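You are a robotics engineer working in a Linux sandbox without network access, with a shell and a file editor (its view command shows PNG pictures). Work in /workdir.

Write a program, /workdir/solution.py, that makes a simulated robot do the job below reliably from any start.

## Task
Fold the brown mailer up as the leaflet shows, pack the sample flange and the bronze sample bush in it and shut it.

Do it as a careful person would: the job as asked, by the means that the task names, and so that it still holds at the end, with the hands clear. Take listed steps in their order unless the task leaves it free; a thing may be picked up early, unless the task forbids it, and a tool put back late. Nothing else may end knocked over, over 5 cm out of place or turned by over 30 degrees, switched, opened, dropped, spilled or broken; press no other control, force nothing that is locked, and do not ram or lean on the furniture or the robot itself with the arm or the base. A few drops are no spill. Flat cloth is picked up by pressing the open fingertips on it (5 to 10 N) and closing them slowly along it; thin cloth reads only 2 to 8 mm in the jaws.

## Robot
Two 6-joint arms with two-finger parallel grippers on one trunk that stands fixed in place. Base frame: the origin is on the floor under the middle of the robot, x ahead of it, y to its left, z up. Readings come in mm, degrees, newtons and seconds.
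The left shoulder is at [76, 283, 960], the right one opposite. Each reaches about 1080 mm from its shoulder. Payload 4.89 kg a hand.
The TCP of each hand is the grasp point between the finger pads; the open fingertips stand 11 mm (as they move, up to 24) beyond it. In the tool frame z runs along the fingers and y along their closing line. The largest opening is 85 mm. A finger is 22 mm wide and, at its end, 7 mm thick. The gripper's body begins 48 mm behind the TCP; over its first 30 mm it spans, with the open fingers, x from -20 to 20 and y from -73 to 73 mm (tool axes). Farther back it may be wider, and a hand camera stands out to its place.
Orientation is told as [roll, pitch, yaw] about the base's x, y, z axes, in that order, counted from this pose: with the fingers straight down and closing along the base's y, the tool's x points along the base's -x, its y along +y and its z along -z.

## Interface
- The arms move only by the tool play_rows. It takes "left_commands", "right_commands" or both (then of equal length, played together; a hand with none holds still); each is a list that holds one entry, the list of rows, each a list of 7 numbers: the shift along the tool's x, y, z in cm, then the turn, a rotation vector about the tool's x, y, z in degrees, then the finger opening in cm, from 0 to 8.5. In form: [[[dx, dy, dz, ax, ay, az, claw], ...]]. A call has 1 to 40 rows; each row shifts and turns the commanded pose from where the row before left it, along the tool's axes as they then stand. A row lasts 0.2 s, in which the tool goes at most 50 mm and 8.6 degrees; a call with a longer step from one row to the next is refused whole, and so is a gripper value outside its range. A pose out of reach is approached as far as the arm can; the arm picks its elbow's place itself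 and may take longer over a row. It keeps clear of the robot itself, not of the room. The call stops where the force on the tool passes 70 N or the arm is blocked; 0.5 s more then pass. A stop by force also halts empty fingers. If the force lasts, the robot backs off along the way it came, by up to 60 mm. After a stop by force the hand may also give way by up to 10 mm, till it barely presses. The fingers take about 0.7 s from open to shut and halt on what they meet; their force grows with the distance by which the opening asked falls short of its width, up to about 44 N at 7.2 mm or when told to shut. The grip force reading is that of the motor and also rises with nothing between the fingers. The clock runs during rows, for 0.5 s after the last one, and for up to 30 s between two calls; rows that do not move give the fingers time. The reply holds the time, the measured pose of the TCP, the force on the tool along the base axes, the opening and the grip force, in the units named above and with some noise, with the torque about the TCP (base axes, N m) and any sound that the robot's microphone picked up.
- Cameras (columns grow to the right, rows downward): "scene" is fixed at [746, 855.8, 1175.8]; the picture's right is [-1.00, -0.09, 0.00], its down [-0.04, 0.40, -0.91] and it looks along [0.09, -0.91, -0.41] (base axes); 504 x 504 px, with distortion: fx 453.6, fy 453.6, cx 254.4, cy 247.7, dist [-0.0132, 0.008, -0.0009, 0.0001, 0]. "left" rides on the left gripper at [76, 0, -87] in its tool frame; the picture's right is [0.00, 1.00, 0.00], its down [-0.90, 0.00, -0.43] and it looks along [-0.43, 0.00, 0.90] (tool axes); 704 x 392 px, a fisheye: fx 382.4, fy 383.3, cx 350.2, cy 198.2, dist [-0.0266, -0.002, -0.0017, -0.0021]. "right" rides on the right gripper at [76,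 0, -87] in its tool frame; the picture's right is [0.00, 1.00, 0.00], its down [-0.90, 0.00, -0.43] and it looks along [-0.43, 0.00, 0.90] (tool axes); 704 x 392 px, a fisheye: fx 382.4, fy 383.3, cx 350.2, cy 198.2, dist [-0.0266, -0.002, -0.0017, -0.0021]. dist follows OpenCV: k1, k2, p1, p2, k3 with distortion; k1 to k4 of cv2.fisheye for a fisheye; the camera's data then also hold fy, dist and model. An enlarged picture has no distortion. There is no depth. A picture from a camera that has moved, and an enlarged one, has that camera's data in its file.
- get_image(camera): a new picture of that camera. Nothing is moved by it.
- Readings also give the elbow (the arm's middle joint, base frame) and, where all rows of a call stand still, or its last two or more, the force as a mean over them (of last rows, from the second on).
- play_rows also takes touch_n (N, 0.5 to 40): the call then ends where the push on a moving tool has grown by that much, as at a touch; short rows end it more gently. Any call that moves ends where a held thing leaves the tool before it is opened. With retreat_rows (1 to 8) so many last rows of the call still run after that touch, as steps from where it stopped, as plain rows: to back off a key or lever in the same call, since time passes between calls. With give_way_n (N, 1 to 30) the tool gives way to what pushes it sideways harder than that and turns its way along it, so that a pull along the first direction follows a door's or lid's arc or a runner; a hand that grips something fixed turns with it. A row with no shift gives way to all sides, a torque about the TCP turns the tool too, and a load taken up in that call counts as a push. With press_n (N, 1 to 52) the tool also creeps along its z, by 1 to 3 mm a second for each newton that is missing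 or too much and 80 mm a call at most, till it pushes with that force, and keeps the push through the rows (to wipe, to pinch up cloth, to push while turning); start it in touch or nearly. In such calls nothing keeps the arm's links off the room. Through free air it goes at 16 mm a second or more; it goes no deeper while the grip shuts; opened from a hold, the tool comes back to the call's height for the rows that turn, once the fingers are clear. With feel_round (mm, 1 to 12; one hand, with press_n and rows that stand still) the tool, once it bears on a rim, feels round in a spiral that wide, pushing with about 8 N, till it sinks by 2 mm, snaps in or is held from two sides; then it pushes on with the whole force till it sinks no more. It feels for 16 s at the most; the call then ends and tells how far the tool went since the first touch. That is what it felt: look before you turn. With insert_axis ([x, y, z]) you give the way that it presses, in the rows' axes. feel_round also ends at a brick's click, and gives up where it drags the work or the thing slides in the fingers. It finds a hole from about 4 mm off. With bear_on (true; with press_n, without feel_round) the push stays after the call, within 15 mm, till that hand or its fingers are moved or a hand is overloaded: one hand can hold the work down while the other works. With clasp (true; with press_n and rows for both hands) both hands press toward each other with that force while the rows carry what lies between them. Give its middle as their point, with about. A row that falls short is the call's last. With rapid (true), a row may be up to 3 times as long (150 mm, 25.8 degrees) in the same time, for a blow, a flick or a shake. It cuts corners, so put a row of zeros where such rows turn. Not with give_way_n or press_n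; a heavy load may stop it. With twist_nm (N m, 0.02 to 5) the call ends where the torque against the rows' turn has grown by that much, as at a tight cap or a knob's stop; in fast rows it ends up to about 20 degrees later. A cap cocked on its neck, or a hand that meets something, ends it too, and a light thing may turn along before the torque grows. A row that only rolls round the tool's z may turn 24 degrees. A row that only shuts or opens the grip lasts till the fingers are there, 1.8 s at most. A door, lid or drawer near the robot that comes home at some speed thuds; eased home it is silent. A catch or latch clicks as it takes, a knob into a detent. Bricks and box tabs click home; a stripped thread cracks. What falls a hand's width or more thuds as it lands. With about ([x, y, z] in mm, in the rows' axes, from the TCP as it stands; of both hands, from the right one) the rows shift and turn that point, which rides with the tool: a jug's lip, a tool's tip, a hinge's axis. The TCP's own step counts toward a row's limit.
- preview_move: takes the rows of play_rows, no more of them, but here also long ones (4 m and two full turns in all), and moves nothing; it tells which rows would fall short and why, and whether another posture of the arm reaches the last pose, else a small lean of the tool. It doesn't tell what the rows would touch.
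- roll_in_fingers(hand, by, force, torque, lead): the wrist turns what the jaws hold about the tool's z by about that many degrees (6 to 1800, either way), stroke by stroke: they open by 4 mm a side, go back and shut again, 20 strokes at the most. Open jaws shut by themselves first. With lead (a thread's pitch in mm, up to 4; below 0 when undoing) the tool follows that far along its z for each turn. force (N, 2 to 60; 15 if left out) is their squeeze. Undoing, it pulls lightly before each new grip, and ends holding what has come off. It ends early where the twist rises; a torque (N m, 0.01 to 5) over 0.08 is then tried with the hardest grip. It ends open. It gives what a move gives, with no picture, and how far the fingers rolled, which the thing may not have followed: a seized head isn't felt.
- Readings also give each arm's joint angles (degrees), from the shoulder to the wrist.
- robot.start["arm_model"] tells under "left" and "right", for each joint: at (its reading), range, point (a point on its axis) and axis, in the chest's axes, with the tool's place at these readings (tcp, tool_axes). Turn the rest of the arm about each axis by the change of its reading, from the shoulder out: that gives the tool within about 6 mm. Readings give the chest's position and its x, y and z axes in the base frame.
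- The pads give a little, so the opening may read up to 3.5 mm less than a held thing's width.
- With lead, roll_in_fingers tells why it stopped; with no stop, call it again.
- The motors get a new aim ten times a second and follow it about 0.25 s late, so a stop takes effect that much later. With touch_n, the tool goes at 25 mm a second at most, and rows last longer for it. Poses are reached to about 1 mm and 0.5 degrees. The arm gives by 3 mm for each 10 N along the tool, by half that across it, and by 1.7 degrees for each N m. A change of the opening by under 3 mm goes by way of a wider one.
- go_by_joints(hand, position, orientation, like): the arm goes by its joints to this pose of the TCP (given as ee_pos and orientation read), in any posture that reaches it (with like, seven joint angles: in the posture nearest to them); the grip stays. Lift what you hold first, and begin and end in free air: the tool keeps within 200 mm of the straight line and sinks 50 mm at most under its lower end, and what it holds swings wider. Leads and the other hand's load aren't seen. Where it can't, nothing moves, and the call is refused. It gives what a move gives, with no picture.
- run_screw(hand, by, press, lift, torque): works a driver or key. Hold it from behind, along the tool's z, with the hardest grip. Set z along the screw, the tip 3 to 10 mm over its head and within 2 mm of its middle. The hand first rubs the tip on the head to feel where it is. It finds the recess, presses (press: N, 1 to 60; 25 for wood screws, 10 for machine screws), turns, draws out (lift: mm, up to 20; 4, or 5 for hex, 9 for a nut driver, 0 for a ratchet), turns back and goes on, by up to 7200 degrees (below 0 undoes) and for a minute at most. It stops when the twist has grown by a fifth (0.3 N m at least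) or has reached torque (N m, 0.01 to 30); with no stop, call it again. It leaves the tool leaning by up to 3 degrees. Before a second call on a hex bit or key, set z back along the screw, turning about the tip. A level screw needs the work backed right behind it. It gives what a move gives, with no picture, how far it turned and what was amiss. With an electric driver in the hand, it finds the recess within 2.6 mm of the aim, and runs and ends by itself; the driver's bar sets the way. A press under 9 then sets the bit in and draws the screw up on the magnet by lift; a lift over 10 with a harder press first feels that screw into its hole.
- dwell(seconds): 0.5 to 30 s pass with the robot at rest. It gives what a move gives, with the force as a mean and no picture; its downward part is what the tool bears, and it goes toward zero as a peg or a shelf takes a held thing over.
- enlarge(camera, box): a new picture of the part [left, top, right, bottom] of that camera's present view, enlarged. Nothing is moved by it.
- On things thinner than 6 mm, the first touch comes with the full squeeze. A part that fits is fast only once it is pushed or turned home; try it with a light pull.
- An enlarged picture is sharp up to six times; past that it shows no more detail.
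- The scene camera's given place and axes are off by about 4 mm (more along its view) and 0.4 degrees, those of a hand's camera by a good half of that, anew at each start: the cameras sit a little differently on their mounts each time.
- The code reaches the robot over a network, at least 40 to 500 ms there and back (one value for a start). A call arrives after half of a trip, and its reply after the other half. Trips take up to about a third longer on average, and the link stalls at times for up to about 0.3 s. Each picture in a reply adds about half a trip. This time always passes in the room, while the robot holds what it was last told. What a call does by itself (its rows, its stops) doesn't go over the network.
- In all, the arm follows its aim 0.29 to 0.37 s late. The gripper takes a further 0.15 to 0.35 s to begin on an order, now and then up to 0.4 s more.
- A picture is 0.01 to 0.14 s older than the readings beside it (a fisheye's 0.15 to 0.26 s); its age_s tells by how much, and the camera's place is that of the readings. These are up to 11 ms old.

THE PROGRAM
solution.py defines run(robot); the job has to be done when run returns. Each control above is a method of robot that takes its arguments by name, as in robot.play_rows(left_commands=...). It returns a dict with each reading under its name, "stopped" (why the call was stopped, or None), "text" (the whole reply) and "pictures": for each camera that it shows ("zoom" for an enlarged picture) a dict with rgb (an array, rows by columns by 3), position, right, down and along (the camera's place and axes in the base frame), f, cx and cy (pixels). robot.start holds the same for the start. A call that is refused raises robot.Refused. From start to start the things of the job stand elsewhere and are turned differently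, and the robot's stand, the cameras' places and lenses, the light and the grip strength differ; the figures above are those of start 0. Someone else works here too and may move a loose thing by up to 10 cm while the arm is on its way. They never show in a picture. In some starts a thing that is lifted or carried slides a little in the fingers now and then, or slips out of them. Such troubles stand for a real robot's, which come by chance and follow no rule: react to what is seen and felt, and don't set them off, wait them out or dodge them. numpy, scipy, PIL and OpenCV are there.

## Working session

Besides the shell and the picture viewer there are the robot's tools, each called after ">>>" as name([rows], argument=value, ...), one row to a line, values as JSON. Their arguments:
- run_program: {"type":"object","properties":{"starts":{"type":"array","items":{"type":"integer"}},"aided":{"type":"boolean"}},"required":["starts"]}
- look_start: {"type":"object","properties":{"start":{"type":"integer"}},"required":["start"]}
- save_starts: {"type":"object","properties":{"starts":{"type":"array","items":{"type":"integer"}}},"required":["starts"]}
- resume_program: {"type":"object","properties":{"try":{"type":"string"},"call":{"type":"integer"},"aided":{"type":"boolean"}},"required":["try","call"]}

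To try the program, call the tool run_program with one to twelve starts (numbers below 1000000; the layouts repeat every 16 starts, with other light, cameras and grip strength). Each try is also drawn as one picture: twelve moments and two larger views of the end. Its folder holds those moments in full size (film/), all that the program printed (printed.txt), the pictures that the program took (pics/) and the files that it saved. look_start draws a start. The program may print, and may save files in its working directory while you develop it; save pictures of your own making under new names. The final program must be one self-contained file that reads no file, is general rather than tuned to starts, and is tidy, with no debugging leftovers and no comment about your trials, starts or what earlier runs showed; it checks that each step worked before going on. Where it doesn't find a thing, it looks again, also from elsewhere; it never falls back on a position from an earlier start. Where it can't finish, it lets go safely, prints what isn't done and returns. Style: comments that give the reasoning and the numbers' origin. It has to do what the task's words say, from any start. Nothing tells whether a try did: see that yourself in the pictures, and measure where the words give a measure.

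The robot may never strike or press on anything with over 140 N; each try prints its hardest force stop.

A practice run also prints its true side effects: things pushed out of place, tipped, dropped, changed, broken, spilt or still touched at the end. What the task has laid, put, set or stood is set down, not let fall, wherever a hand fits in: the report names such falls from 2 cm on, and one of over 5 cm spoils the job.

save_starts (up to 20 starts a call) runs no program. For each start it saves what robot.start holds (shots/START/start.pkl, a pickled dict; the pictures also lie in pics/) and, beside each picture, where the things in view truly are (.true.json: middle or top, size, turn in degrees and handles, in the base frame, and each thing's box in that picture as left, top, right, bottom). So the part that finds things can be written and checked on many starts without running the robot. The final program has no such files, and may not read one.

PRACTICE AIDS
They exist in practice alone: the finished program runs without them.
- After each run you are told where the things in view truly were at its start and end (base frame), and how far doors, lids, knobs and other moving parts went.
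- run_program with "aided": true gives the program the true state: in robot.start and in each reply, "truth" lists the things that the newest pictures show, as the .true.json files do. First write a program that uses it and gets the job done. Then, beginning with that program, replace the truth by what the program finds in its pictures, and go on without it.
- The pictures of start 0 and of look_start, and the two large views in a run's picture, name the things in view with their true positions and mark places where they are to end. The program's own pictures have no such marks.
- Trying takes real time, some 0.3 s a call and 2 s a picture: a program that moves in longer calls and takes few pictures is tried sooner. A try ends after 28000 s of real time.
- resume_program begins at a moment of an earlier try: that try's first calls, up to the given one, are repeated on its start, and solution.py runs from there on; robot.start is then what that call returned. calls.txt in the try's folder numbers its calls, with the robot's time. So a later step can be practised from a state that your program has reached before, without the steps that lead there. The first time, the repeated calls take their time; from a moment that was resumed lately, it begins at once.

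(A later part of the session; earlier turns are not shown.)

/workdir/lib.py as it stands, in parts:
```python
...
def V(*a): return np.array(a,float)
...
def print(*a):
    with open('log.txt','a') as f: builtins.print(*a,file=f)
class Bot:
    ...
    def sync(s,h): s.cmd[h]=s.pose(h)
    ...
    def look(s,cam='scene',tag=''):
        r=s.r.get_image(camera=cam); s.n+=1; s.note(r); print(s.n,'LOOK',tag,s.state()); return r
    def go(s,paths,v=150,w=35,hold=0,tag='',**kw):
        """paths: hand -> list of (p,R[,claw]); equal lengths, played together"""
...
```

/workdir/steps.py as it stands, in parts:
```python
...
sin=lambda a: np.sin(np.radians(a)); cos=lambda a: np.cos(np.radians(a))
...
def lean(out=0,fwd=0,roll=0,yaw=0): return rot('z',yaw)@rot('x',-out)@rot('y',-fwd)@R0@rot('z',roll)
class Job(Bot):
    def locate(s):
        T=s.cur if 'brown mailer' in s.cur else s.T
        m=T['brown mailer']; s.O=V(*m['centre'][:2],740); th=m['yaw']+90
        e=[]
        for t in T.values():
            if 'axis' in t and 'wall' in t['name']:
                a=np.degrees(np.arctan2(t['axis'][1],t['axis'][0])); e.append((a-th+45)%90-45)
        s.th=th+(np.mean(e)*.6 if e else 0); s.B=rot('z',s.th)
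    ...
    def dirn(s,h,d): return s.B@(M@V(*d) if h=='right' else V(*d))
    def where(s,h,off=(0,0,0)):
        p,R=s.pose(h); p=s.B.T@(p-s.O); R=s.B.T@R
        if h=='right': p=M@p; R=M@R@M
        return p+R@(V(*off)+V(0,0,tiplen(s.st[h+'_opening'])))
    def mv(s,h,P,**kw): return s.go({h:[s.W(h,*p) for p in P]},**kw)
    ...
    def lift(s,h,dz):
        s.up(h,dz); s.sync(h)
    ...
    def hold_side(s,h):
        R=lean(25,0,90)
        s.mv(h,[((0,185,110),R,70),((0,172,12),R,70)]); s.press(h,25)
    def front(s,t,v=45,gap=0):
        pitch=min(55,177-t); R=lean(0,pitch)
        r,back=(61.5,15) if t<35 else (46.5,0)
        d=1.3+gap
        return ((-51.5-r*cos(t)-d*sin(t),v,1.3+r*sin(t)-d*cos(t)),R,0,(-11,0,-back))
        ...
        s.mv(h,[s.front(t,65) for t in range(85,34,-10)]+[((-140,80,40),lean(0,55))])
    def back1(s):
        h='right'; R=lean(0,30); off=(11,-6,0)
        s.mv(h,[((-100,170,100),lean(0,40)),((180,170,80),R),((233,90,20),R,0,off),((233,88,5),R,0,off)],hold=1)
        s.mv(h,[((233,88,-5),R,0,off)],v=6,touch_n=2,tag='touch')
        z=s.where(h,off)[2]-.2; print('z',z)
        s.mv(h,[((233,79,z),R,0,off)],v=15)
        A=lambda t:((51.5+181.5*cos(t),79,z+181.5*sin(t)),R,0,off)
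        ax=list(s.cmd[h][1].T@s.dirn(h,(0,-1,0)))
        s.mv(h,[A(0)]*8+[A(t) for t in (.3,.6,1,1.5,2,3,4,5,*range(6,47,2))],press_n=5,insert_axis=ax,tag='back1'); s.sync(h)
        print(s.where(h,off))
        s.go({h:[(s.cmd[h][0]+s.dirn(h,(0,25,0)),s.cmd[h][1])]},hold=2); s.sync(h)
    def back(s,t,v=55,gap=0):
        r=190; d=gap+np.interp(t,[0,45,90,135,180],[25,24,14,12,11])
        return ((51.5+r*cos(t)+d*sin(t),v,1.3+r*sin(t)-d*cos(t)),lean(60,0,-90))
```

```bash
cd /workdir; ./L
```

```text
/workdir/runs/011_start11
1 t=3.4 l e[ 1.1 -0.4 1.2] F[ 0.4 -0.1 0.1] o0 | r e[ 0.5 -2.5 0.7] F[ 0.3 0.4 -0.2] o0 box[740, -13, 741] y-88 t0 
2 drag t=7.1 l e[ 2. -1.3 -3.1] F[1.5 0.8 6. ] o0 | r e[ 1.8 -0.9 -3.1] F[1.7 1. 5.5] o0 box[712, -13, 741] y-90 t0 
3 t=8.3 l e[-1.3 -0.2 -3. ] F[0.8 0.1 0.5] o0 | r e[-0.8 1.4 -3.4] F[ 0.7 -0.2 0.9] o0 box[712, -13, 742] y-90 t0 
4 t=10.0 lF[-0. -0. -0.] | r e[-0.4 -0.7 -0.5] F[ 0.1 0.2 -0.1] o0 box[712, -13, 742] y-90 t0 
5 t=12.0 l e[ 1.8 -0.4 0.5] F[ 0.7 -0.2 -0.7] o85 | rF[0. 0. 0.] box[712, -13, 742] y-90 t0 
6 press t=14.0 l e[ 1.5 -0.7 -3.8] F[-6.1 3. 33.8] o86 | rF[-0. -0. 0.] box[712, -13, 741] y-90 t0 
7 t=16.8 lF[-6. 3. 33.] | r e[-1.5 0.7 0.9] F[-2.8 0.3 1.5] o0 box[712, -13, 741] y-90 t0 
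8 front1 t=22.0 lF[-3. 3. 33.] | r e[-1.2 -0.5 1.5] F[-4.2 2.2 1. ] o0 box[713, -13, 741] y-89 t0 F=91 
9 t=24.4 lF[-3. 2. 34.] | r e[-0.2 -0.5 0.3] F[ 0.1 -0.3 0.7] o0 box[713, -13, 741] y-89 t0 F=45 
10 t=30.3 lF[-3. 1. 33.] | r e[ 1.5 -2.7 0.8] F[ 0.1 0.8 -0.5] o0 box[713, -13, 741] y-89 t0 F=45 
11 touch t=32.4 lF[-2. 2. 33.] | r e[ 0.6 -2.9 5. ] F[-0.1 0.5 1.6] o0 box[713, -13, 741] y-89 t0 F=45 stopped in row 7 (right hand): the force on the tool changed by as muc 
z -0.1604477102191318
12 t=34.0 lF[-2. 2. 34.] | r e[ 0.1 -0.4 -0.2] F[ 1.1 -0.9 2. ] o0 box[713, -13, 741] y-89 t0 F=45 
13 back1 t=42.2 lF[-3. 2. 33.] | r e[-0.4 19.5 -0.7] F[ 0.1 0. -0.6] o0 box[714, -13, 741] y-89 t0 F=45 B=2 lid=-2 
[177.59043345 59.66432549 129.68080108]
14 t=43.6 lF[-3. 3. 34.] | r e[ 0.2 0.9 -0.1] F[-0.5 0.1 -0.8] o0 box[714, -13, 741] y-89 t0 F=45 B=2 lid=-2 
15 LOOK box[714, -13, 741] y-89 t0 F=45 B=2 lid=-2
```

```bash
cd /workdir; cat > solution.py <<'E'
import sys; sys.path.insert(0,'/workdir')
from steps import *
def run(robot):
    s=Job(robot); s.look(); s.locate(); h='right'
    for pitch,P in ((30,5),(30,8),(20,8)):
        s.locate()
        R=lean(0,pitch); off=(11,-6,0)
        s.mv(h,[((233,95,30),R,0,off),((233,88,5),R,0,off)],hold=1)
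        s.mv(h,[((233,88,-5),R,0,off)],v=6,touch_n=2,tag='touch')
        z=s.where(h,off)[2]-.2
        s.mv(h,[((233,79,z),R,0,off)],v=15)
        v=79
        ax=list(s.cmd[h][1].T@s.dirn(h,(0,-1,0)))
        for ts in ([0]*8,[.3,.6,1,1.5],[2,3,4,5],[6,8,10,12,14]):
            s.mv(h,[((51.5+181.5*cos(t),v,z+181.5*sin(t)),R,0,off) for t in ts],press_n=P,insert_axis=ax,bear_on=True); print(s.where(h,off).round(1))
        s.go({h:[(s.cmd[h][0]+s.dirn(h,(0,25,0)),s.cmd[h][1])]},hold=2); s.sync(h)
E
```

```text
(no output)
```

>>> resume_program(try="011_start11", call=10, aided=true)

```text
start 11: the program ran to its end; ended at 73 s after 25 calls; force stops 0; side effects: pk box is still touched; picture: runs/012_start11/film.png
truly, at the start (base frame, mm): brown mailer middle [740.0, -13.0, 741.0], turned -88.0 degrees; sample flange middle [878.0, -215.0, 748.0], turned -1.0 degrees; brown mailer inside top [744.0, -12.0, 743.0], turned -88.0 degrees; bronze sample bush middle [758.0, 258.0, 748.0], turned 38.0 degrees; brown mailer right front ear middle [664.0, -128.0, 741.0], turned to -0.0 degrees (shut 90.0, open 0.0); brown mailer right inner wall middle [747.0, -203.0, 741.0], turned to -0.0 degrees (shut 90.0, open 0.0); brown mailer right wall top middle [746.0, -170.0, 741.0], turned to -0.0 degrees (shut 90.0, open 0.0); brown mailer right outer wall middle [745.0, -136.0, 741.0], turned to -0.0 degrees (shut 90.0, open 0.0); brown mailer front wall middle [659.0, -16.0, 741.0], turned to 0.0 degrees (shut 90.0, open 0.0); brown mailer right back ear middle [825.0, -122.0, 741.0], turned to 0.0 degrees (shut 90.0, open 0.0); brown mailer left inner wall middle [733.0, 178.0, 741.0], turned to -0.0 degrees (shut 90.0, open 0.0);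 brown mailer left wall top middle [734.0, 145.0, 741.0], turned to -0.0 degrees (shut 90.0, open 0.0); brown mailer left front ear middle [656.0, 97.0, 741.0], turned to -0.0 degrees (shut 90.0, open 0.0); brown mailer left outer wall middle [736.0, 111.0, 741.0], turned to -0.0 degrees (shut 90.0, open 0.0); brown mailer back wall middle [822.0, -9.0, 741.0], turned to -0.0 degrees (shut 90.0, open 0.0); brown mailer right lid wing middle [907.0, -111.0, 741.0], turned to 0.0 degrees (shut 90.0, open 0.0)
truly, at the end (base frame, mm): brown mailer middle [716.0, -12.0, 741.0], turned -87.0 degrees; sample flange middle [878.0, -215.0, 748.0], turned -1.0 degrees; brown mailer inside top [720.0, -11.0, 743.0], turned -87.0 degrees; bronze sample bush middle [758.0, 258.0, 748.0], turned 38.0 degrees; brown mailer front wall middle [643.0, -15.0, 763.0], turned to 45.3 degrees (shut 90.0, open 0.0); brown mailer back wall middle [798.0, -8.0, 742.0], turned to 0.6 degrees (shut 90.0, open 0.0); brown mailer left outer wall middle [710.0, 112.0, 742.0], turned to 0.1 degrees (shut 90.0, open 0.0); brown mailer right lid wing middle [883.0, -109.0, 743.0], turned to 1.3 degrees (shut 90.0, open 0.0); brown mailer left front ear middle [639.0, 97.0, 762.0], turned to 0.0 degrees (shut 90.0, open 0.0); brown mailer left back ear middle [791.0, 104.0, 742.0], turned to 0.1 degrees (shut 90.0, open 0.0); brown mailer tuck flap middle [955.0, -1.0, 742.0], turned to -0.4 degrees (shut 90.0, open 0.0); brown mailer left wall top middle [708.0, 146.0, 742.0], turned to 0.4 degrees (shut 90.0, open 0.0); brown mailer lid middle [878.0, -4.0, 742.0], turned to -0.7 degrees (shut 90.0, open 0.0); brown mailer left inner wall middle [707.0, 179.0, 742.0], turned to -0.0 degrees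 (shut 90.0, open 0.0); brown mailer right outer wall middle [721.0, -136.0, 742.0], turned to 0.0 degrees (shut 90.0, open 0.0); brown mailer right back ear middle [801.0, -120.0, 742.0], turned to 0.0 degrees (shut 90.0, open 0.0)
truly, parts that move: brown mailer right front ear turns from 90 (shut) to 0 (open) degrees: -0 at the start, -0 to -0 on the way, 0 at the end; brown mailer right inner wall turns from 90 (shut) to 0 (open) degrees: -0 at the start, -0 to -0 on the way, -0 at the end; brown mailer right wall top turns from 90 (shut) to 0 (open) degrees: -0 at the start, -0 to 0.4 on the way, 0.4 at the end; brown mailer right outer wall turns from 90 (shut) to 0 (open) degrees: -0 at the start, -0 to -0 on the way, 0 at the end; brown mailer front wall turns from 90 (shut) to 0 (open) degrees: 0 at the start, 0 to 91.4 on the way, 45.3 at the end; brown mailer right back ear turns from 90 (shut) to 0 (open) degrees: 0 at the start, 0 to 0 on the way, 0 at the end; brown mailer left inner wall turns from 90 (shut) to 0 (open) degrees: -0 at the start, -0 to -0 on the way, -0 at the end; brown mailer left wall top turns from 90 (shut) to 0 (open) degrees: -0 at the start, -0 to 0.4 on the way, 0.4 at the end
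```

```bash
cd /workdir; ./L
```

```text
/workdir/runs/012_start11
1 LOOK box[713, -13, 741] y-89 t0 F=45
2 t=31.9 lF[-4. 2. 36.] | r e[-0.5 -0.2 -1.3] F[ 0.1 0.8 -0.1] o0 box[713, -13, 741] y-89 t0 F=45 
3 touch t=33.8 lF[-3. 3. 35.] | r e[-1.2 0.3 4.9] F[0.6 0.8 1.8] o0 box[713, -13, 741] y-89 t0 F=45 stopped in row 7 (right hand): the force on the tool changed by as muc 
4 t=35.4 lF[-3. 3. 36.] | r e[-0.7 0.3 0.2] F[ 1. -0.6 0.8] o0 box[713, -13, 741] y-89 t0 F=45 
5 t=37.8 lF[-3. 2. 35.] | r e[-0.7 1.6 0.2] F[ 0.2 -3.2 0.2] o0 box[713, -13, 741] y-89 t0 F=45 
[ 2.323e+02 7.760e+01 -1.000e-01]
6 t=39.4 lF[-3. 3. 34.] | r e[-0.4 2.4 -0.9] F[-0.1 -3.6 -0.9] o0 box[713, -13, 741] y-89 t0 F=45 B=1 
[232.5 76.8 3.5]
7 t=41.0 lF[-3. 2. 35.] | r e[-0.5 2.8 -1. ] F[ 1.3 -4.8 -0.7] o0 box[713, -13, 741] y-89 t0 F=45 B=3 lid=2 
[231.9 76.4 14.5]
8 t=42.8 lF[-4. 2. 35.] | r e[-0.6 3.4 -1.2] F[ 0.3 -5. -0.2] o0 box[714, -13, 741] y-89 t0 F=45 B=9 lid=6 
[227.1 75.8 42.4]
9 t=44.2 lF[-2. 2. 35.] | r e[-0.3 5.5 0.4] F[-0.1 0.3 0.9] o0 box[714, -13, 741] y-89 t0 F=45 rw=1 
10 t=45.6 lF[-3. 2. 35.] | r e[-0.2 -0.3 0.6] F[-0.6 0.1 0.2] o0 box[714, -13, 741] y-89 t0 F=45 rw=1 
11 touch t=47.7 lF[-2. 2. 36.] | r e[ 0.3 -0.9 5. ] F[0. 1.3 1.2] o0 box[714, -13, 741] y-89 t0 F=45 rw=1 stopped in row 8 (right hand): the force on the tool changed by as muc 
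12 t=49.3 lF[-2. 1. 34.] | r e[-1.1 0. -0. ] F[ 0.7 -0.7 2.3] o0 box[714, -13, 741] y-89 t0 F=45 rw=1 
13 t=51.7 lF[-2. 3. 35.] | r e[-1.2 3.5 0.2] F[ 0.3 -6.6 3.6] o0 box[714, -13, 741] y-89 t0 F=45 rw=1 
[231.9 75.7 -0. ]
14 t=53.3 lF[-2. 2. 35.] | r e[-0.7 4.7 -1.8] F[ 2.7 -6.6 0. ] o0 box[714, -13, 741] y-88 t0 F=45 B=1 rw=1 
[232.3 74.6 2.7]
15 t=54.9 lF[-2. 4. 35.] | r e[-0.4 5.6 -2.8] F[ 1.4 -5.7 -1.2] o0 box[714, -12, 741] y-88 t0 F=45 B=3 lid=2 rw=1 
[232. 73.7 12.7]
16 t=56.6 lF[-1. 2. 34.] | r e[-0.7 7.1 -2.7] F[ 1.6 -7. -0.6] o0 box[715, -12, 741] y-88 t0 F=45 B=9 lid=6 rw=1 
[227. 72.2 40.9]
17 t=58.0 lF[-1. 3. 34.] | r e[-0.3 9.3 -0.3] F[0.1 0.3 0.1] o0 box[715, -12, 741] y-88 t0 F=45 lid=-0 rw=1 
18 t=59.6 lF[-1. 2. 35.] | r e[-2.3 0.4 -0.5] F[ 0.5 -0.7 0.8] o0 box[715, -12, 741] y-88 t0 F=45 lid=-0 rw=1 
19 touch t=61.5 lF[-1. 3. 35.] | r e[-1.6 0.2 4.9] F[-0.7 0.4 0.7] o0 box[715, -12, 741] y-88 t0 F=45 lid=-0 rw=1 stopped in row 6 (right hand): the force on the tool changed by as muc 
20 t=62.9 lF[-1. 2. 34.] | r e[-0.1 -0.2 -0.1] F[-0.3 -1.4 1.8] o0 box[715, -12, 741] y-88 t0 F=45 lid=-0 rw=1 
21 t=65.3 lF[-1. 2. 34.] | r e[0.3 2.9 0.2] F[ 0.2 -6.5 1.5] o0 box[715, -12, 741] y-88 t0 F=45 lid=-0 rw=1 
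[ 2.334e+02 7.620e+01 -2.000e-01]
22 t=66.9 lF[ 0. 3. 35.] | r e[ 1. 4.5 -1.5] F[-1.1 -6.9 -0.8] o0 box[715, -12, 741] y-88 t0 F=45 B=1 rw=1 
[234.2 74.7 2.9]
23 t=68.5 lF[-1. 3. 34.] | r e[ 1.1 5. -1.5] F[ 1.9 -6.8 -0.4] o0 box[715, -12, 741] y-88 t0 F=45 B=3 lid=2 rw=1 
[233.6 74.2 13.9]
24 t=70.3 lF[-0. 3. 34.] | r e[ 0.9 6.1 -2. ] F[ 2.3 -6.3 -0.9] o0 box[716, -12, 741] y-87 t0 F=45 B=9 lid=6 rw=1 
[228.7 73.1 41.5]
25 t=72.6 lF[ 0. 2. 35.] | r e[-0.4 9.6 0.3] F[-0.2 -0.4 0.7] o0 box[716, -12, 741] y-87 t0 F=45 B=1 lid=-1 rw=1 
```

```bash
cd /workdir; python3 - <<'E'
s=open('steps.py').read()
a=s.index("    def back1")
s=s[:a]+'''    def back1(s):
        h='right'; R=lean(0,22,-90); off=(11,6,0)
        s.mv(h,[((-100,170,100),lean(0,40)),((180,170,80),R),((233,90,20),R,0,off),((233,88,5),R,0,off)],hold=1)
        s.mv(h,[((233,88,-5),R,0,off)],v=6,touch_n=2,tag='touch')
        z=s.where(h,off)[2]-.2; print('z',z)
        ax=list(s.cmd[h][1].T@s.dirn(h,(0,-1,0)))
        s.mv(h,[((233,84,z),R,0,off)],v=15,hold=8,press_n=6,insert_axis=ax,bear_on=True); s.sync(h)
        u,v,z=s.where(h,off); r=u-51.5; print(u,v,z)
        P=[((51.5+r*cos(t),v-dv,z+r*sin(t)),lean(o,22*(1-o/60),-90),0,off) for t,o,dv in ((.5,0,.3),(2,0,.6),(5,3,1),(8,10,1.3),(11,18,1.6),(13,26,2),(15,34,3),(16,42,5),(17,50,9),(18,57,15),(19,60,23))]
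        s.mv(h,P,w=42,tag='under')
        s.mv(h,[s.back(t) for t in range(30,86,5)],tag='back1')
        s.mv(h,[s.back(t) for t in range(80,29,-10)],tag='back1')
    def back(s,t,v=55,gap=0):
        r=188; d=gap+np.interp(t,[0,45,90,135,180],[25,24,14,12,11])
        return ((51.5+r*cos(t)+d*sin(t),v,1.3+r*sin(t)-d*cos(t)),lean(60,0,-90))
    def back2(s,top=165):
        h='right'
        s.mv(h,[s.back(t) for t in np.linspace(35,top,24)],hold=3,tag='back2')
        s.mv(h,[s.back(t) for t in np.linspace(top,80,12)]+[s.back(80,150)],tag='back2')
    def front2(s,top=158):
        h='right'
        s.mv(h,[((-60,190,150),lean(20,30,-30)),((-140,60,60),lean(0,55)),s.front(36,0,8)])
        s.mv(h,[s.front(t,0) for t in np.linspace(36,top,20)],v=50,hold=3,tag='front2')
        s.mv(h,[s.front(t,0) for t in np.linspace(top,70,12)]+[((-100,60,90),lean(0,40))],tag='front2')
    def ear(s,h,e,top=150):
        # e=+1 back, -1 front
        P=[]
        for t in [-35,*np.linspace(-15,top,20)]:
            yaw=-12*max(t,0)/150 if e>0 else 0
            R=lean(50,0,0,yaw); r=36
            c=V(e*(51.5-r*sin(t)),90.5+r*cos(t),16); n=V(e*cos(t),sin(t),0)
            k=np.clip((90-t)/15,-1,1)
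            P.append((c+1.3*n,R,0,(e*11*k,-6,0)))
        s.mv(h,[((e*100-30,190,70),P[0][1]),((e*90,165,25),P[0][1]),P[0]])
        s.mv(h,P,v=50,hold=2,tag='ear')
        s.mv(h,P[-2:11:-1]+[((e*15,135,25),lean(50)),((0,180,60),lean(50))],v=100,tag='ear free')
'''
open('steps.py','w').write(s)
E
cat > solution.py <<'E'
import sys; sys.path.insert(0,'/workdir')
from steps import *
def run(robot):
    s=Job(robot); s.look(); s.locate(); h='right'
    s.back1()
    s.lift('left',100); s.locate()
    s.hold_side('left'); s.locate()
    s.back2(); s.locate()
    s.front2(); s.locate()
    s.ear('right',-1); s.ear('right',1)
    s.look()
    robot.enlarge(camera='scene',box=[0,170,280,420])
E
```

```text
(no output)
```

>>> resume_program(try="011_start11", call=9, aided=true)

```text
start 11: the program ran to its end; ended at 107 s after 23 calls; force stops 0; side effects: pk box left inner is still touched; picture: runs/013_start11/film.png
truly, at the start (base frame, mm): brown mailer middle [740.0, -13.0, 741.0], turned -88.0 degrees; sample flange middle [878.0, -215.0, 748.0], turned -1.0 degrees; brown mailer inside top [744.0, -12.0, 743.0], turned -88.0 degrees; bronze sample bush middle [758.0, 258.0, 748.0], turned 38.0 degrees; brown mailer right front ear middle [664.0, -128.0, 741.0], turned to -0.0 degrees (shut 90.0, open 0.0); brown mailer right inner wall middle [747.0, -203.0, 741.0], turned to -0.0 degrees (shut 90.0, open 0.0); brown mailer right wall top middle [746.0, -170.0, 741.0], turned to -0.0 degrees (shut 90.0, open 0.0); brown mailer right outer wall middle [745.0, -136.0, 741.0], turned to -0.0 degrees (shut 90.0, open 0.0); brown mailer front wall middle [659.0, -16.0, 741.0], turned to 0.0 degrees (shut 90.0, open 0.0); brown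 mailer right back ear middle [825.0, -122.0, 741.0], turned to 0.0 degrees (shut 90.0, open 0.0); brown mailer left inner wall middle [733.0, 178.0, 741.0], turned to -0.0 degrees (shut 90.0, open 0.0); brown mailer left wall top middle [734.0, 145.0, 741.0], turned to -0.0 degrees (shut 90.0, open 0.0); brown mailer left front ear middle [656.0, 97.0, 741.0], turned to -0.0 degrees (shut 90.0, open 0.0); brown mailer left outer wall middle [736.0, 111.0, 741.0], turned to -0.0 degrees (shut 90.0, open 0.0); brown mailer back wall middle [822.0, -9.0, 741.0], turned to -0.0 degrees (shut 90.0, open 0.0); brown mailer right lid wing middle [907.0, -111.0, 741.0], turned to 0.0 degrees (shut 90.0, open 0.0)
truly, at the end (base frame, mm): brown mailer middle [724.0, -9.0, 742.0], turned -84.0 degrees; sample flange middle [878.0, -215.0, 748.0], turned -1.0 degrees; brown mailer inside top [728.0, -9.0, 743.0], turned -84.0 degrees; bronze sample bush middle [758.0, 258.0, 748.0], turned 38.0 degrees; brown mailer left inner wall middle [705.0, 181.0, 741.0], turned to 0.9 degrees (shut 90.0, open 0.0); brown mailer left wall top middle [709.0, 148.0, 741.0], turned to -0.8 degrees (shut 90.0, open 0.0); brown mailer left outer wall middle [712.0, 114.0, 742.0], turned to -0.0 degrees (shut 90.0, open 0.0); brown mailer right inner wall middle [744.0, -199.0, 742.0], turned to -0.0 degrees (shut 90.0, open 0.0); brown mailer right wall top middle [740.0, -166.0, 742.0], turned to 0.3 degrees (shut 90.0, open 0.0); brown mailer left front ear middle [651.0, 97.0, 769.0], turned to -2.1 degrees (shut 90.0, open 0.0); brown mailer right outer wall middle [737.0, -132.0, 742.0], turned to 0.0 degrees (shut 90.0, open 0.0); brown mailer left back ear middle [793.0, 111.0,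 742.0], turned to 0.2 degrees (shut 90.0, open 0.0); brown mailer right front ear middle [693.0, -108.0, 776.0], turned to 76.0 degrees (shut 90.0, open 0.0); brown mailer right back ear middle [816.0, -113.0, 742.0], turned to 0.2 degrees (shut 90.0, open 0.0); brown mailer left lid wing middle [876.0, 111.0, 742.0], turned to 0.1 degrees (shut 90.0, open 0.0); brown mailer front wall middle [663.0, -15.0, 770.0], turned to 69.9 degrees (shut 90.0, open 0.0)
truly, parts that move: brown mailer right front ear turns from 90 (shut) to 0 (open) degrees: -0 at the start, -11.9 to 145.7 on the way, 76 at the end; brown mailer right inner wall turns from 90 (shut) to 0 (open) degrees: -0 at the start, -0 to -0 on the way, -0 at the end; brown mailer right wall top turns from 90 (shut) to 0 (open) degrees: -0 at the start, -0 to 0.4 on the way, 0.3 at the end; brown mailer right outer wall turns from 90 (shut) to 0 (open) degrees: -0 at the start, -0 to 0.1 on the way, 0 at the end; brown mailer front wall turns from 90 (shut) to 0 (open) degrees: 0 at the start, 0 to 143.2 on the way, 69.9 at the end; brown mailer right back ear turns from 90 (shut) to 0 (open) degrees: 0 at the start, 0 to 0.2 on the way, 0.2 at the end; brown mailer left inner wall turns from 90 (shut) to 0 (open) degrees: -0 at the start, -0 to 0.9 on the way, 0.9 at the end; brown mailer left wall top turns from 90 (shut) to 0 (open) degrees: -0 at the start, -0.8 to 0.4 on the way, -0.8 at the end
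```

```bash
cd /workdir; ./L
```

```text
/workdir/runs/013_start11
1 LOOK box[713, -13, 741] y-89 t0 F=45
2 t=31.3 lF[-3. 2. 34.] | r e[ 0.9 0.7 -1.6] F[-0.6 -0.2 0.1] o0 box[713, -13, 741] y-89 t0 F=45 
3 touch t=33.2 lF[-4. 2. 33.] | r e[ 1.2 -0.3 4.4] F[-0.2 0.8 0.8] o0 box[713, -13, 741] y-89 t0 F=45 stopped in row 6 (right hand): the force on the tool changed by as muc 
z -0.8583350171993238
4 t=36.0 lF[-3. 3. 34.] | r e[0.8 7.6 0.2] F[ 1.4 -5.7 0.5] o0 box[713, -13, 741] y-89 t0 F=45 
234.00538310011996 76.63384801331449 -0.8033196120010295
5 under t=40.0 lF[-0. 4. 33.] | r e[-0.4 2.7 -0.7] F[-1.1 0.2 0.5] o0 box[717, -10, 741] y-86 t0 F=45 B=0 lid=-1 tk=1 
6 back1 t=43.2 lF[-2. 4. 34.] | r e[-0.9 -0.8 -2.1] F[0.7 0.1 0.4] o0 box[717, -10, 741] y-86 t0 F=45 B=0 lid=-1 
7 back1 t=46.1 lF[-3. 4. 36.] | r e[-1.2 2.7 -1.6] F[ 0.4 -0.3 -0.7] o0 box[717, -11, 741] y-86 t0 F=45 B=0 lid=-1 tk=1 
8 t=47.4 l e[ -0.9 2.1 -87.2] F[ 0.3 -0.5 -0.7] o85 | rF[ 0. 1. -1.] box[717, -11, 741] y-86 t0 F=45 B=0 lid=-1 tk=1 stopped in row 3 (left hand): the held thing left the tool; the comman 
9 t=51.5 l e[-0.3 -1.5 -0.4] F[1.2 0. 0.1] o70 | rF[-1. 0. 0.] box[717, -11, 741] y-86 t0 F=45 B=0 lid=-1 tk=1 
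10 press t=54.2 l e[ 0.9 -1.6 -5.6] F[-2.8 -0.6 25.1] o73 | rF[-1. 0. 1.] box[717, -11, 742] y-86 t0 F=45 lt=-0 li=1 lid=-1 tk=1 
11 back2 t=60.4 lF[-3. -1. 25.] | r e[-0.7 -1.2 -2.2] F[-0.2 -1. 0.2] o0 box[717, -11, 742] y-86 t0 F=45 lt=-0 li=1 
12 back2 t=64.4 lF[-4. -0. 25.] | r e[ 0. 0.1 -3.2] F[ 0.2 0.3 -0.5] o0 box[717, -11, 742] y-86 t0 F=45 lt=-1 li=1 
13 t=70.0 lF[-2. -2. 24.] | r e[-1.6 0.6 -4. ] F[ 0.2 -0.5 1.1] o0 box[717, -11, 742] y-86 t0 F=45 lt=-1 li=1 
14 front2 t=75.4 lF[-0. -3. 25.] | r e[-1.7 2. 7.2] F[-4.8 2. 16.4] o0 box[725, -9, 741] y-84 t0 F=143 lfe=-12 rfe=-12 lt=-1 li=1 
15 front2 t=80.7 lF[-2. -3. 26.] | r e[-1. -0.9 -2.9] F[-0.9 -0.3 -0.2] o0 box[725, -9, 742] y-84 t0 F=77 lfe=-2 rfe=-2 lt=-1 li=1 
16 t=85.4 lF[-2. -3. 23.] | r e[-0.1 0.7 -2.6] F[-0.4 0.5 0.5] o0 box[725, -9, 742] y-84 t0 F=77 lfe=-2 rfe=-2 lt=-1 li=1 
17 ear t=91.0 lF[-2. -3. 25.] | r e[-0.5 0.9 -1.3] F[ 0. 0.4 -0.5] o0 box[725, -9, 742] y-84 t0 F=71 lfe=-2 rfe=146 lt=-1 li=1 
18 ear free t=94.3 lF[-2. -4. 24.] | r e[-1.3 0.3 -1.5] F[0.5 0.3 0.3] o0 box[725, -9, 742] y-84 t0 F=70 lfe=-2 rfe=76 lt=-1 li=1 
19 t=96.6 lF[-2. -4. 24.] | r e[-0.4 2.4 -1.9] F[ 0.7 -0.3 -0.3] o0 box[725, -9, 742] y-84 t0 lfe=-2 rfe=76 lt=-1 li=1 
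20 ear t=102.1 lF[-2. -2. 24.] | r e[-1.3 1.8 -1.6] F[ 0. -1.4 0.1] o0 box[724, -9, 742] y-84 t0 F=70 lfe=-2 rfe=76 lt=-1 li=1 
21 ear free t=106.5 lF[-3. -2. 24.] | r e[ 1.5 1. -2.6] F[ 0.1 -0.4 -1.3] o0 box[724, -9, 742] y-84 t0 F=70 lfe=-2 rfe=76 lt=-1 li=1 
22 LOOK box[724, -9, 742] y-84 t0 F=70 lfe=-2 rfe=76 lt=-1 li=1
```

```bash
cd /workdir && ls && cat lib.py && cat steps.py && cat solution.py
```

```text
L
__pycache__
dev.py
lib.py
mont.py
pics
runs
shots
solution.py
start0
steps.py
v
import numpy as np, json
from scipy.spatial.transform import Rotation as Rot
R0=np.diag([-1.,1,-1])
HANDS=('left','right')
def ori(rpy): return Rot.from_euler('xyz',rpy,degrees=True).as_matrix()@R0
def rot(ax,deg):
    ax=np.eye(3)['xyz'.index(ax)] if isinstance(ax,str) else np.asarray(ax,float)/np.linalg.norm(ax)
    return Rot.from_rotvec(ax*np.radians(deg)).as_matrix()
def V(*a): return np.array(a,float)
SH={'front wall':'F','back wall':'B','left front ear':'lfe','right front ear':'rfe','left back ear':'lbe','right back ear':'rbe','left outer wall':'lo','left wall top':'lt','left inner wall':'li','right outer wall':'ro','right wall top':'rt','right inner wall':'ri','lid':'lid','left lid wing':'lw','right lid wing':'rw','tuck flap':'tk'}
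import builtins
def print(*a):
    with open('log.txt','a') as f: builtins.print(*a,file=f)
class Bot:
    def __init__(s,robot):
        s.r=robot; s.st=robot.start; s.cmd={}; s.claw={}; s.T={}; s.n=0
        for h in HANDS: s.sync(h); s.claw[h]=min(85,max(0,s.st[h+'_opening']))
        s.note(s.st)
    def note(s,r):
        s.cur={}
        for t in r.get('truth',[]) or []: s.T[t['name']]=t; s.cur[t['name']]=t
    def pose(s,h): return np.array(s.st[h+'_ee_pos']),ori(s.st[h+'_orientation'])
    def sync(s,h): s.cmd[h]=s.pose(h)
    def F(s,h): return np.array(s.st[h+'_contact_force'])
    def state(s):
        m=s.cur.get('brown mailer')
        o='' if not m else f"box{m['centre']} y{m['yaw']:.0f} t{m['tilt']} "
        return o+' '.join(f"{b}={s.cur['brown mailer '+a]['now']:.0f}" for a,b in SH.items() if 'brown mailer '+a in s.cur and abs(s.cur['brown mailer '+a]['now'])>.4)
    def look(s,cam='scene',tag=''):
        r=s.r.get_image(camera=cam); s.n+=1; s.note(r); print(s.n,'LOOK',tag,s.state()); return r
    def go(s,paths,v=150,w=35,hold=0,tag='',**kw):
        """paths: hand -> list of (p,R[,claw]); equal lengths, played together"""
        rows={h:[] for h in paths}
        for k in range(len(next(iter(paths.values())))):
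            n=1
            for h,P in paths.items():
                p0,Ra=s.cmd[h]
                n=max(n,int(np.ceil(max(np.linalg.norm(P[k][0]-p0)/(v*.2),np.degrees(Rot.from_matrix(Ra.T@P[k][1]).magnitude())/(w*.2)))))
            for h,P in paths.items():
                p0,Ra=s.cmd[h]; p,R=P[k][:2]; c0=s.claw[h]; c=P[k][2] if len(P[k])>2 else c0
                rv=Rot.from_matrix(Ra.T@R).as_rotvec()
                for i in range(n):
                    Ri=Ra@Rot.from_rotvec(rv*i/n).as_matrix()
                    rows[h].append([float(x) for x in (*(Ri.T@(p-p0)/n/10),*np.degrees(rv/n),(c0+(c-c0)*(i+1)/n)/10)])
                s.cmd[h]=(np.array(p,float),R); s.claw[h]=c
        for h in rows: rows[h]+=[[0]*6+[s.claw[h]/10]]*hold
        N=len(rows[h])
        for i in range(0,N,40):
            s.st=s.r.play_rows(**{h+'_commands':[rows[h][i:i+40]] for h in rows},**kw); s.n+=1; s.note(s.st)
            extra=[l for l in s.st['text'].split('\n') if not l.startswith(('t:','left_','right_','chest','truth','stopped')) and 'joints allow' not in l]
            print(s.n,tag,f"t={s.st['t']}",' | '.join(f"{h[0]} e{np.round(s.pose(h)[0]-s.cmd[h][0],1)} F{s.F(h)} o{s.st[h+'_opening']:.0f}" if h in rows else f"{h[0]}F{np.round(s.F(h))}" for h in HANDS),s.state(),(s.st['stopped'] or '')[:70],extra or '')
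            if s.st['stopped']:
                for h in rows: s.sync(h)
                break
        return s.st
from lib import *
M=np.diag([1.,-1,1])
sin=lambda a: np.sin(np.radians(a)); cos=lambda a: np.cos(np.radians(a))
def tiplen(c): return 24+np.sqrt(57**2-(c/2-5.5)**2)-56.73
def lean(out=0,fwd=0,roll=0,yaw=0): return rot('z',yaw)@rot('x',-out)@rot('y',-fwd)@R0@rot('z',roll)
class Job(Bot):
    def locate(s):
        T=s.cur if 'brown mailer' in s.cur else s.T
        m=T['brown mailer']; s.O=V(*m['centre'][:2],740); th=m['yaw']+90
        e=[]
        for t in T.values():
            if 'axis' in t and 'wall' in t['name']:
                a=np.degrees(np.arctan2(t['axis'][1],t['axis'][0])); e.append((a-th+45)%90-45)
        s.th=th+(np.mean(e)*.6 if e else 0); s.B=rot('z',s.th)
    def W(s,h,p,R,c=0,off=(0,0,0)):
        p=V(*p)-R@(V(*off)+V(0,0,tiplen(c)))
        if h=='right': p=M@p; R=M@R@M
        return (s.O+s.B@p,s.B@R,c)
    def dirn(s,h,d): return s.B@(M@V(*d) if h=='right' else V(*d))
    def where(s,h,off=(0,0,0)):
        p,R=s.pose(h); p=s.B.T@(p-s.O); R=s.B.T@R
        if h=='right': p=M@p; R=M@R@M
        return p+R@(V(*off)+V(0,0,tiplen(s.st[h+'_opening'])))
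    def mv(s,h,P,**kw): return s.go({h:[s.W(h,*p) for p in P]},**kw)
    def up(s,h,dz): s.go({h:[(s.cmd[h][0]+V(0,0,dz),s.cmd[h][1])]})
    def press(s,h,n):
        s.go({h:[s.cmd[h]]},hold=5,press_n=n,bear_on=True,insert_axis=list(s.cmd[h][1].T@V(0,0,-1)),tag='press'); s.sync(h)
    def lift(s,h,dz):
        s.up(h,dz); s.sync(h)
    def drag(s,O,th):
        R=lean(8)
        s.go({h:[s.W(h,(0,135,60),R),s.W(h,(0,135,6),R)] for h in HANDS})
        O0,t0=s.O,s.th; P={h:[s.cmd[h]]*5 for h in HANDS}
        for k in np.linspace(0,1,9)[1:]:
            s.O=O0+(O-O0)*k; s.B=rot('z',t0+(th-t0)*k)
            for h in HANDS: P[h].append(s.W(h,(0,135,6),R))
        s.go(P,v=60,press_n=6,hold=1,tag='drag')
        for h in HANDS: s.sync(h)
        s.go({h:[(s.cmd[h][0]+V(0,0,60),s.cmd[h][1])] for h in HANDS})
        for h in HANDS: s.sync(h)
        s.locate()
    def hold_base(s):
        R=lean(0,5)
        s.mv('left',[((0,35,50),R,85),((0,35,7),R,85)]); s.press('left',35)
    def hold_side(s,h):
        R=lean(25,0,90)
        s.mv(h,[((0,185,110),R,70),((0,172,12),R,70)]); s.press(h,25)
    def front(s,t,v=45,gap=0):
        pitch=min(55,177-t); R=lean(0,pitch)
        r,back=(61.5,15) if t<35 else (46.5,0)
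        d=1.3+gap
        return ((-51.5-r*cos(t)-d*sin(t),v,1.3+r*sin(t)-d*cos(t)),R,0,(-11,0,-back))
    def front1(s):
        h='right'
        s.mv(h,[((-150,120,60),lean(0,55)),((-135,65,-15),lean(0,55)),s.front(0,65,5)])
        s.mv(h,[s.front(t,65) for t in range(0,96,5)],v=50,hold=2,tag='front1')
        s.mv(h,[s.front(t,65) for t in range(85,34,-10)]+[((-140,80,40),lean(0,55))])
    def back1(s):
        h='right'; R=lean(0,22,-90); off=(11,6,0)
        s.mv(h,[((-100,170,100),lean(0,40)),((180,170,80),R),((233,90,20),R,0,off),((233,88,5),R,0,off)],hold=1)
        s.mv(h,[((233,88,-5),R,0,off)],v=6,touch_n=2,tag='touch')
        z=s.where(h,off)[2]-.2; print('z',z)
        ax=list(s.cmd[h][1].T@s.dirn(h,(0,-1,0)))
        s.mv(h,[((233,84,z),R,0,off)],v=15,hold=8,press_n=6,insert_axis=ax,bear_on=True); s.sync(h)
        u,v,z=s.where(h,off); r=u-51.5; print(u,v,z)
        P=[((51.5+r*cos(t),v-dv,z+r*sin(t)),lean(o,22*(1-o/60),-90),0,off) for t,o,dv in ((.5,0,.3),(2,0,.6),(5,3,1),(8,10,1.3),(11,18,1.6),(13,26,2),(15,34,3),(16,42,5),(17,50,9),(18,57,15),(19,60,23))]
        s.mv(h,P,w=42,tag='under')
        s.mv(h,[s.back(t) for t in range(30,86,5)],tag='back1')
        s.mv(h,[s.back(t) for t in range(80,29,-10)],tag='back1')
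    def back(s,t,v=55,gap=0):
        r=188; d=gap+np.interp(t,[0,45,90,135,180],[25,24,14,12,11])
        return ((51.5+r*cos(t)+d*sin(t),v,1.3+r*sin(t)-d*cos(t)),lean(60,0,-90))
    def back2(s,top=165):
        h='right'
        s.mv(h,[s.back(t) for t in np.linspace(35,top,24)],hold=3,tag='back2')
        s.mv(h,[s.back(t) for t in np.linspace(top,80,12)]+[s.back(80,150)],tag='back2')
    def front2(s,top=158):
        h='right'
        s.mv(h,[((-60,190,150),lean(20,30,-30)),((-140,60,60),lean(0,55)),s.front(36,0,8)])
        s.mv(h,[s.front(t,0) for t in np.linspace(36,top,20)],v=50,hold=3,tag='front2')
        s.mv(h,[s.front(t,0) for t in np.linspace(top,70,12)]+[((-100,60,90),lean(0,40))],tag='front2')
    def ear(s,h,e,top=150):
        # e=+1 back, -1 front
        P=[]
        for t in [-35,*np.linspace(-15,top,20)]:
            yaw=-12*max(t,0)/150 if e>0 else 0
            R=lean(50,0,0,yaw); r=36
            c=V(e*(51.5-r*sin(t)),90.5+r*cos(t),16); n=V(e*cos(t),sin(t),0)
            k=np.clip((90-t)/15,-1,1)
            P.append((c+1.3*n,R,0,(e*11*k,-6,0)))
        s.mv(h,[((e*100-30,190,70),P[0][1]),((e*90,165,25),P[0][1]),P[0]])
        s.mv(h,P,v=50,hold=2,tag='ear')
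        s.mv(h,P[-2:11:-1]+[((e*15,135,25),lean(50)),((0,180,60),lean(50))],v=100,tag='ear free')
import sys; sys.path.insert(0,'/workdir')
from steps import *
def run(robot):
    s=Job(robot); s.look(); s.locate(); h='right'
    s.back1()
    s.lift('left',100); s.locate()
    s.hold_side('left'); s.locate()
    s.back2(); s.locate()
    s.front2(); s.locate()
    s.ear('right',-1); s.ear('right',1)
    s.look()
    robot.enlarge(camera='scene',box=[0,170,280,420])
```

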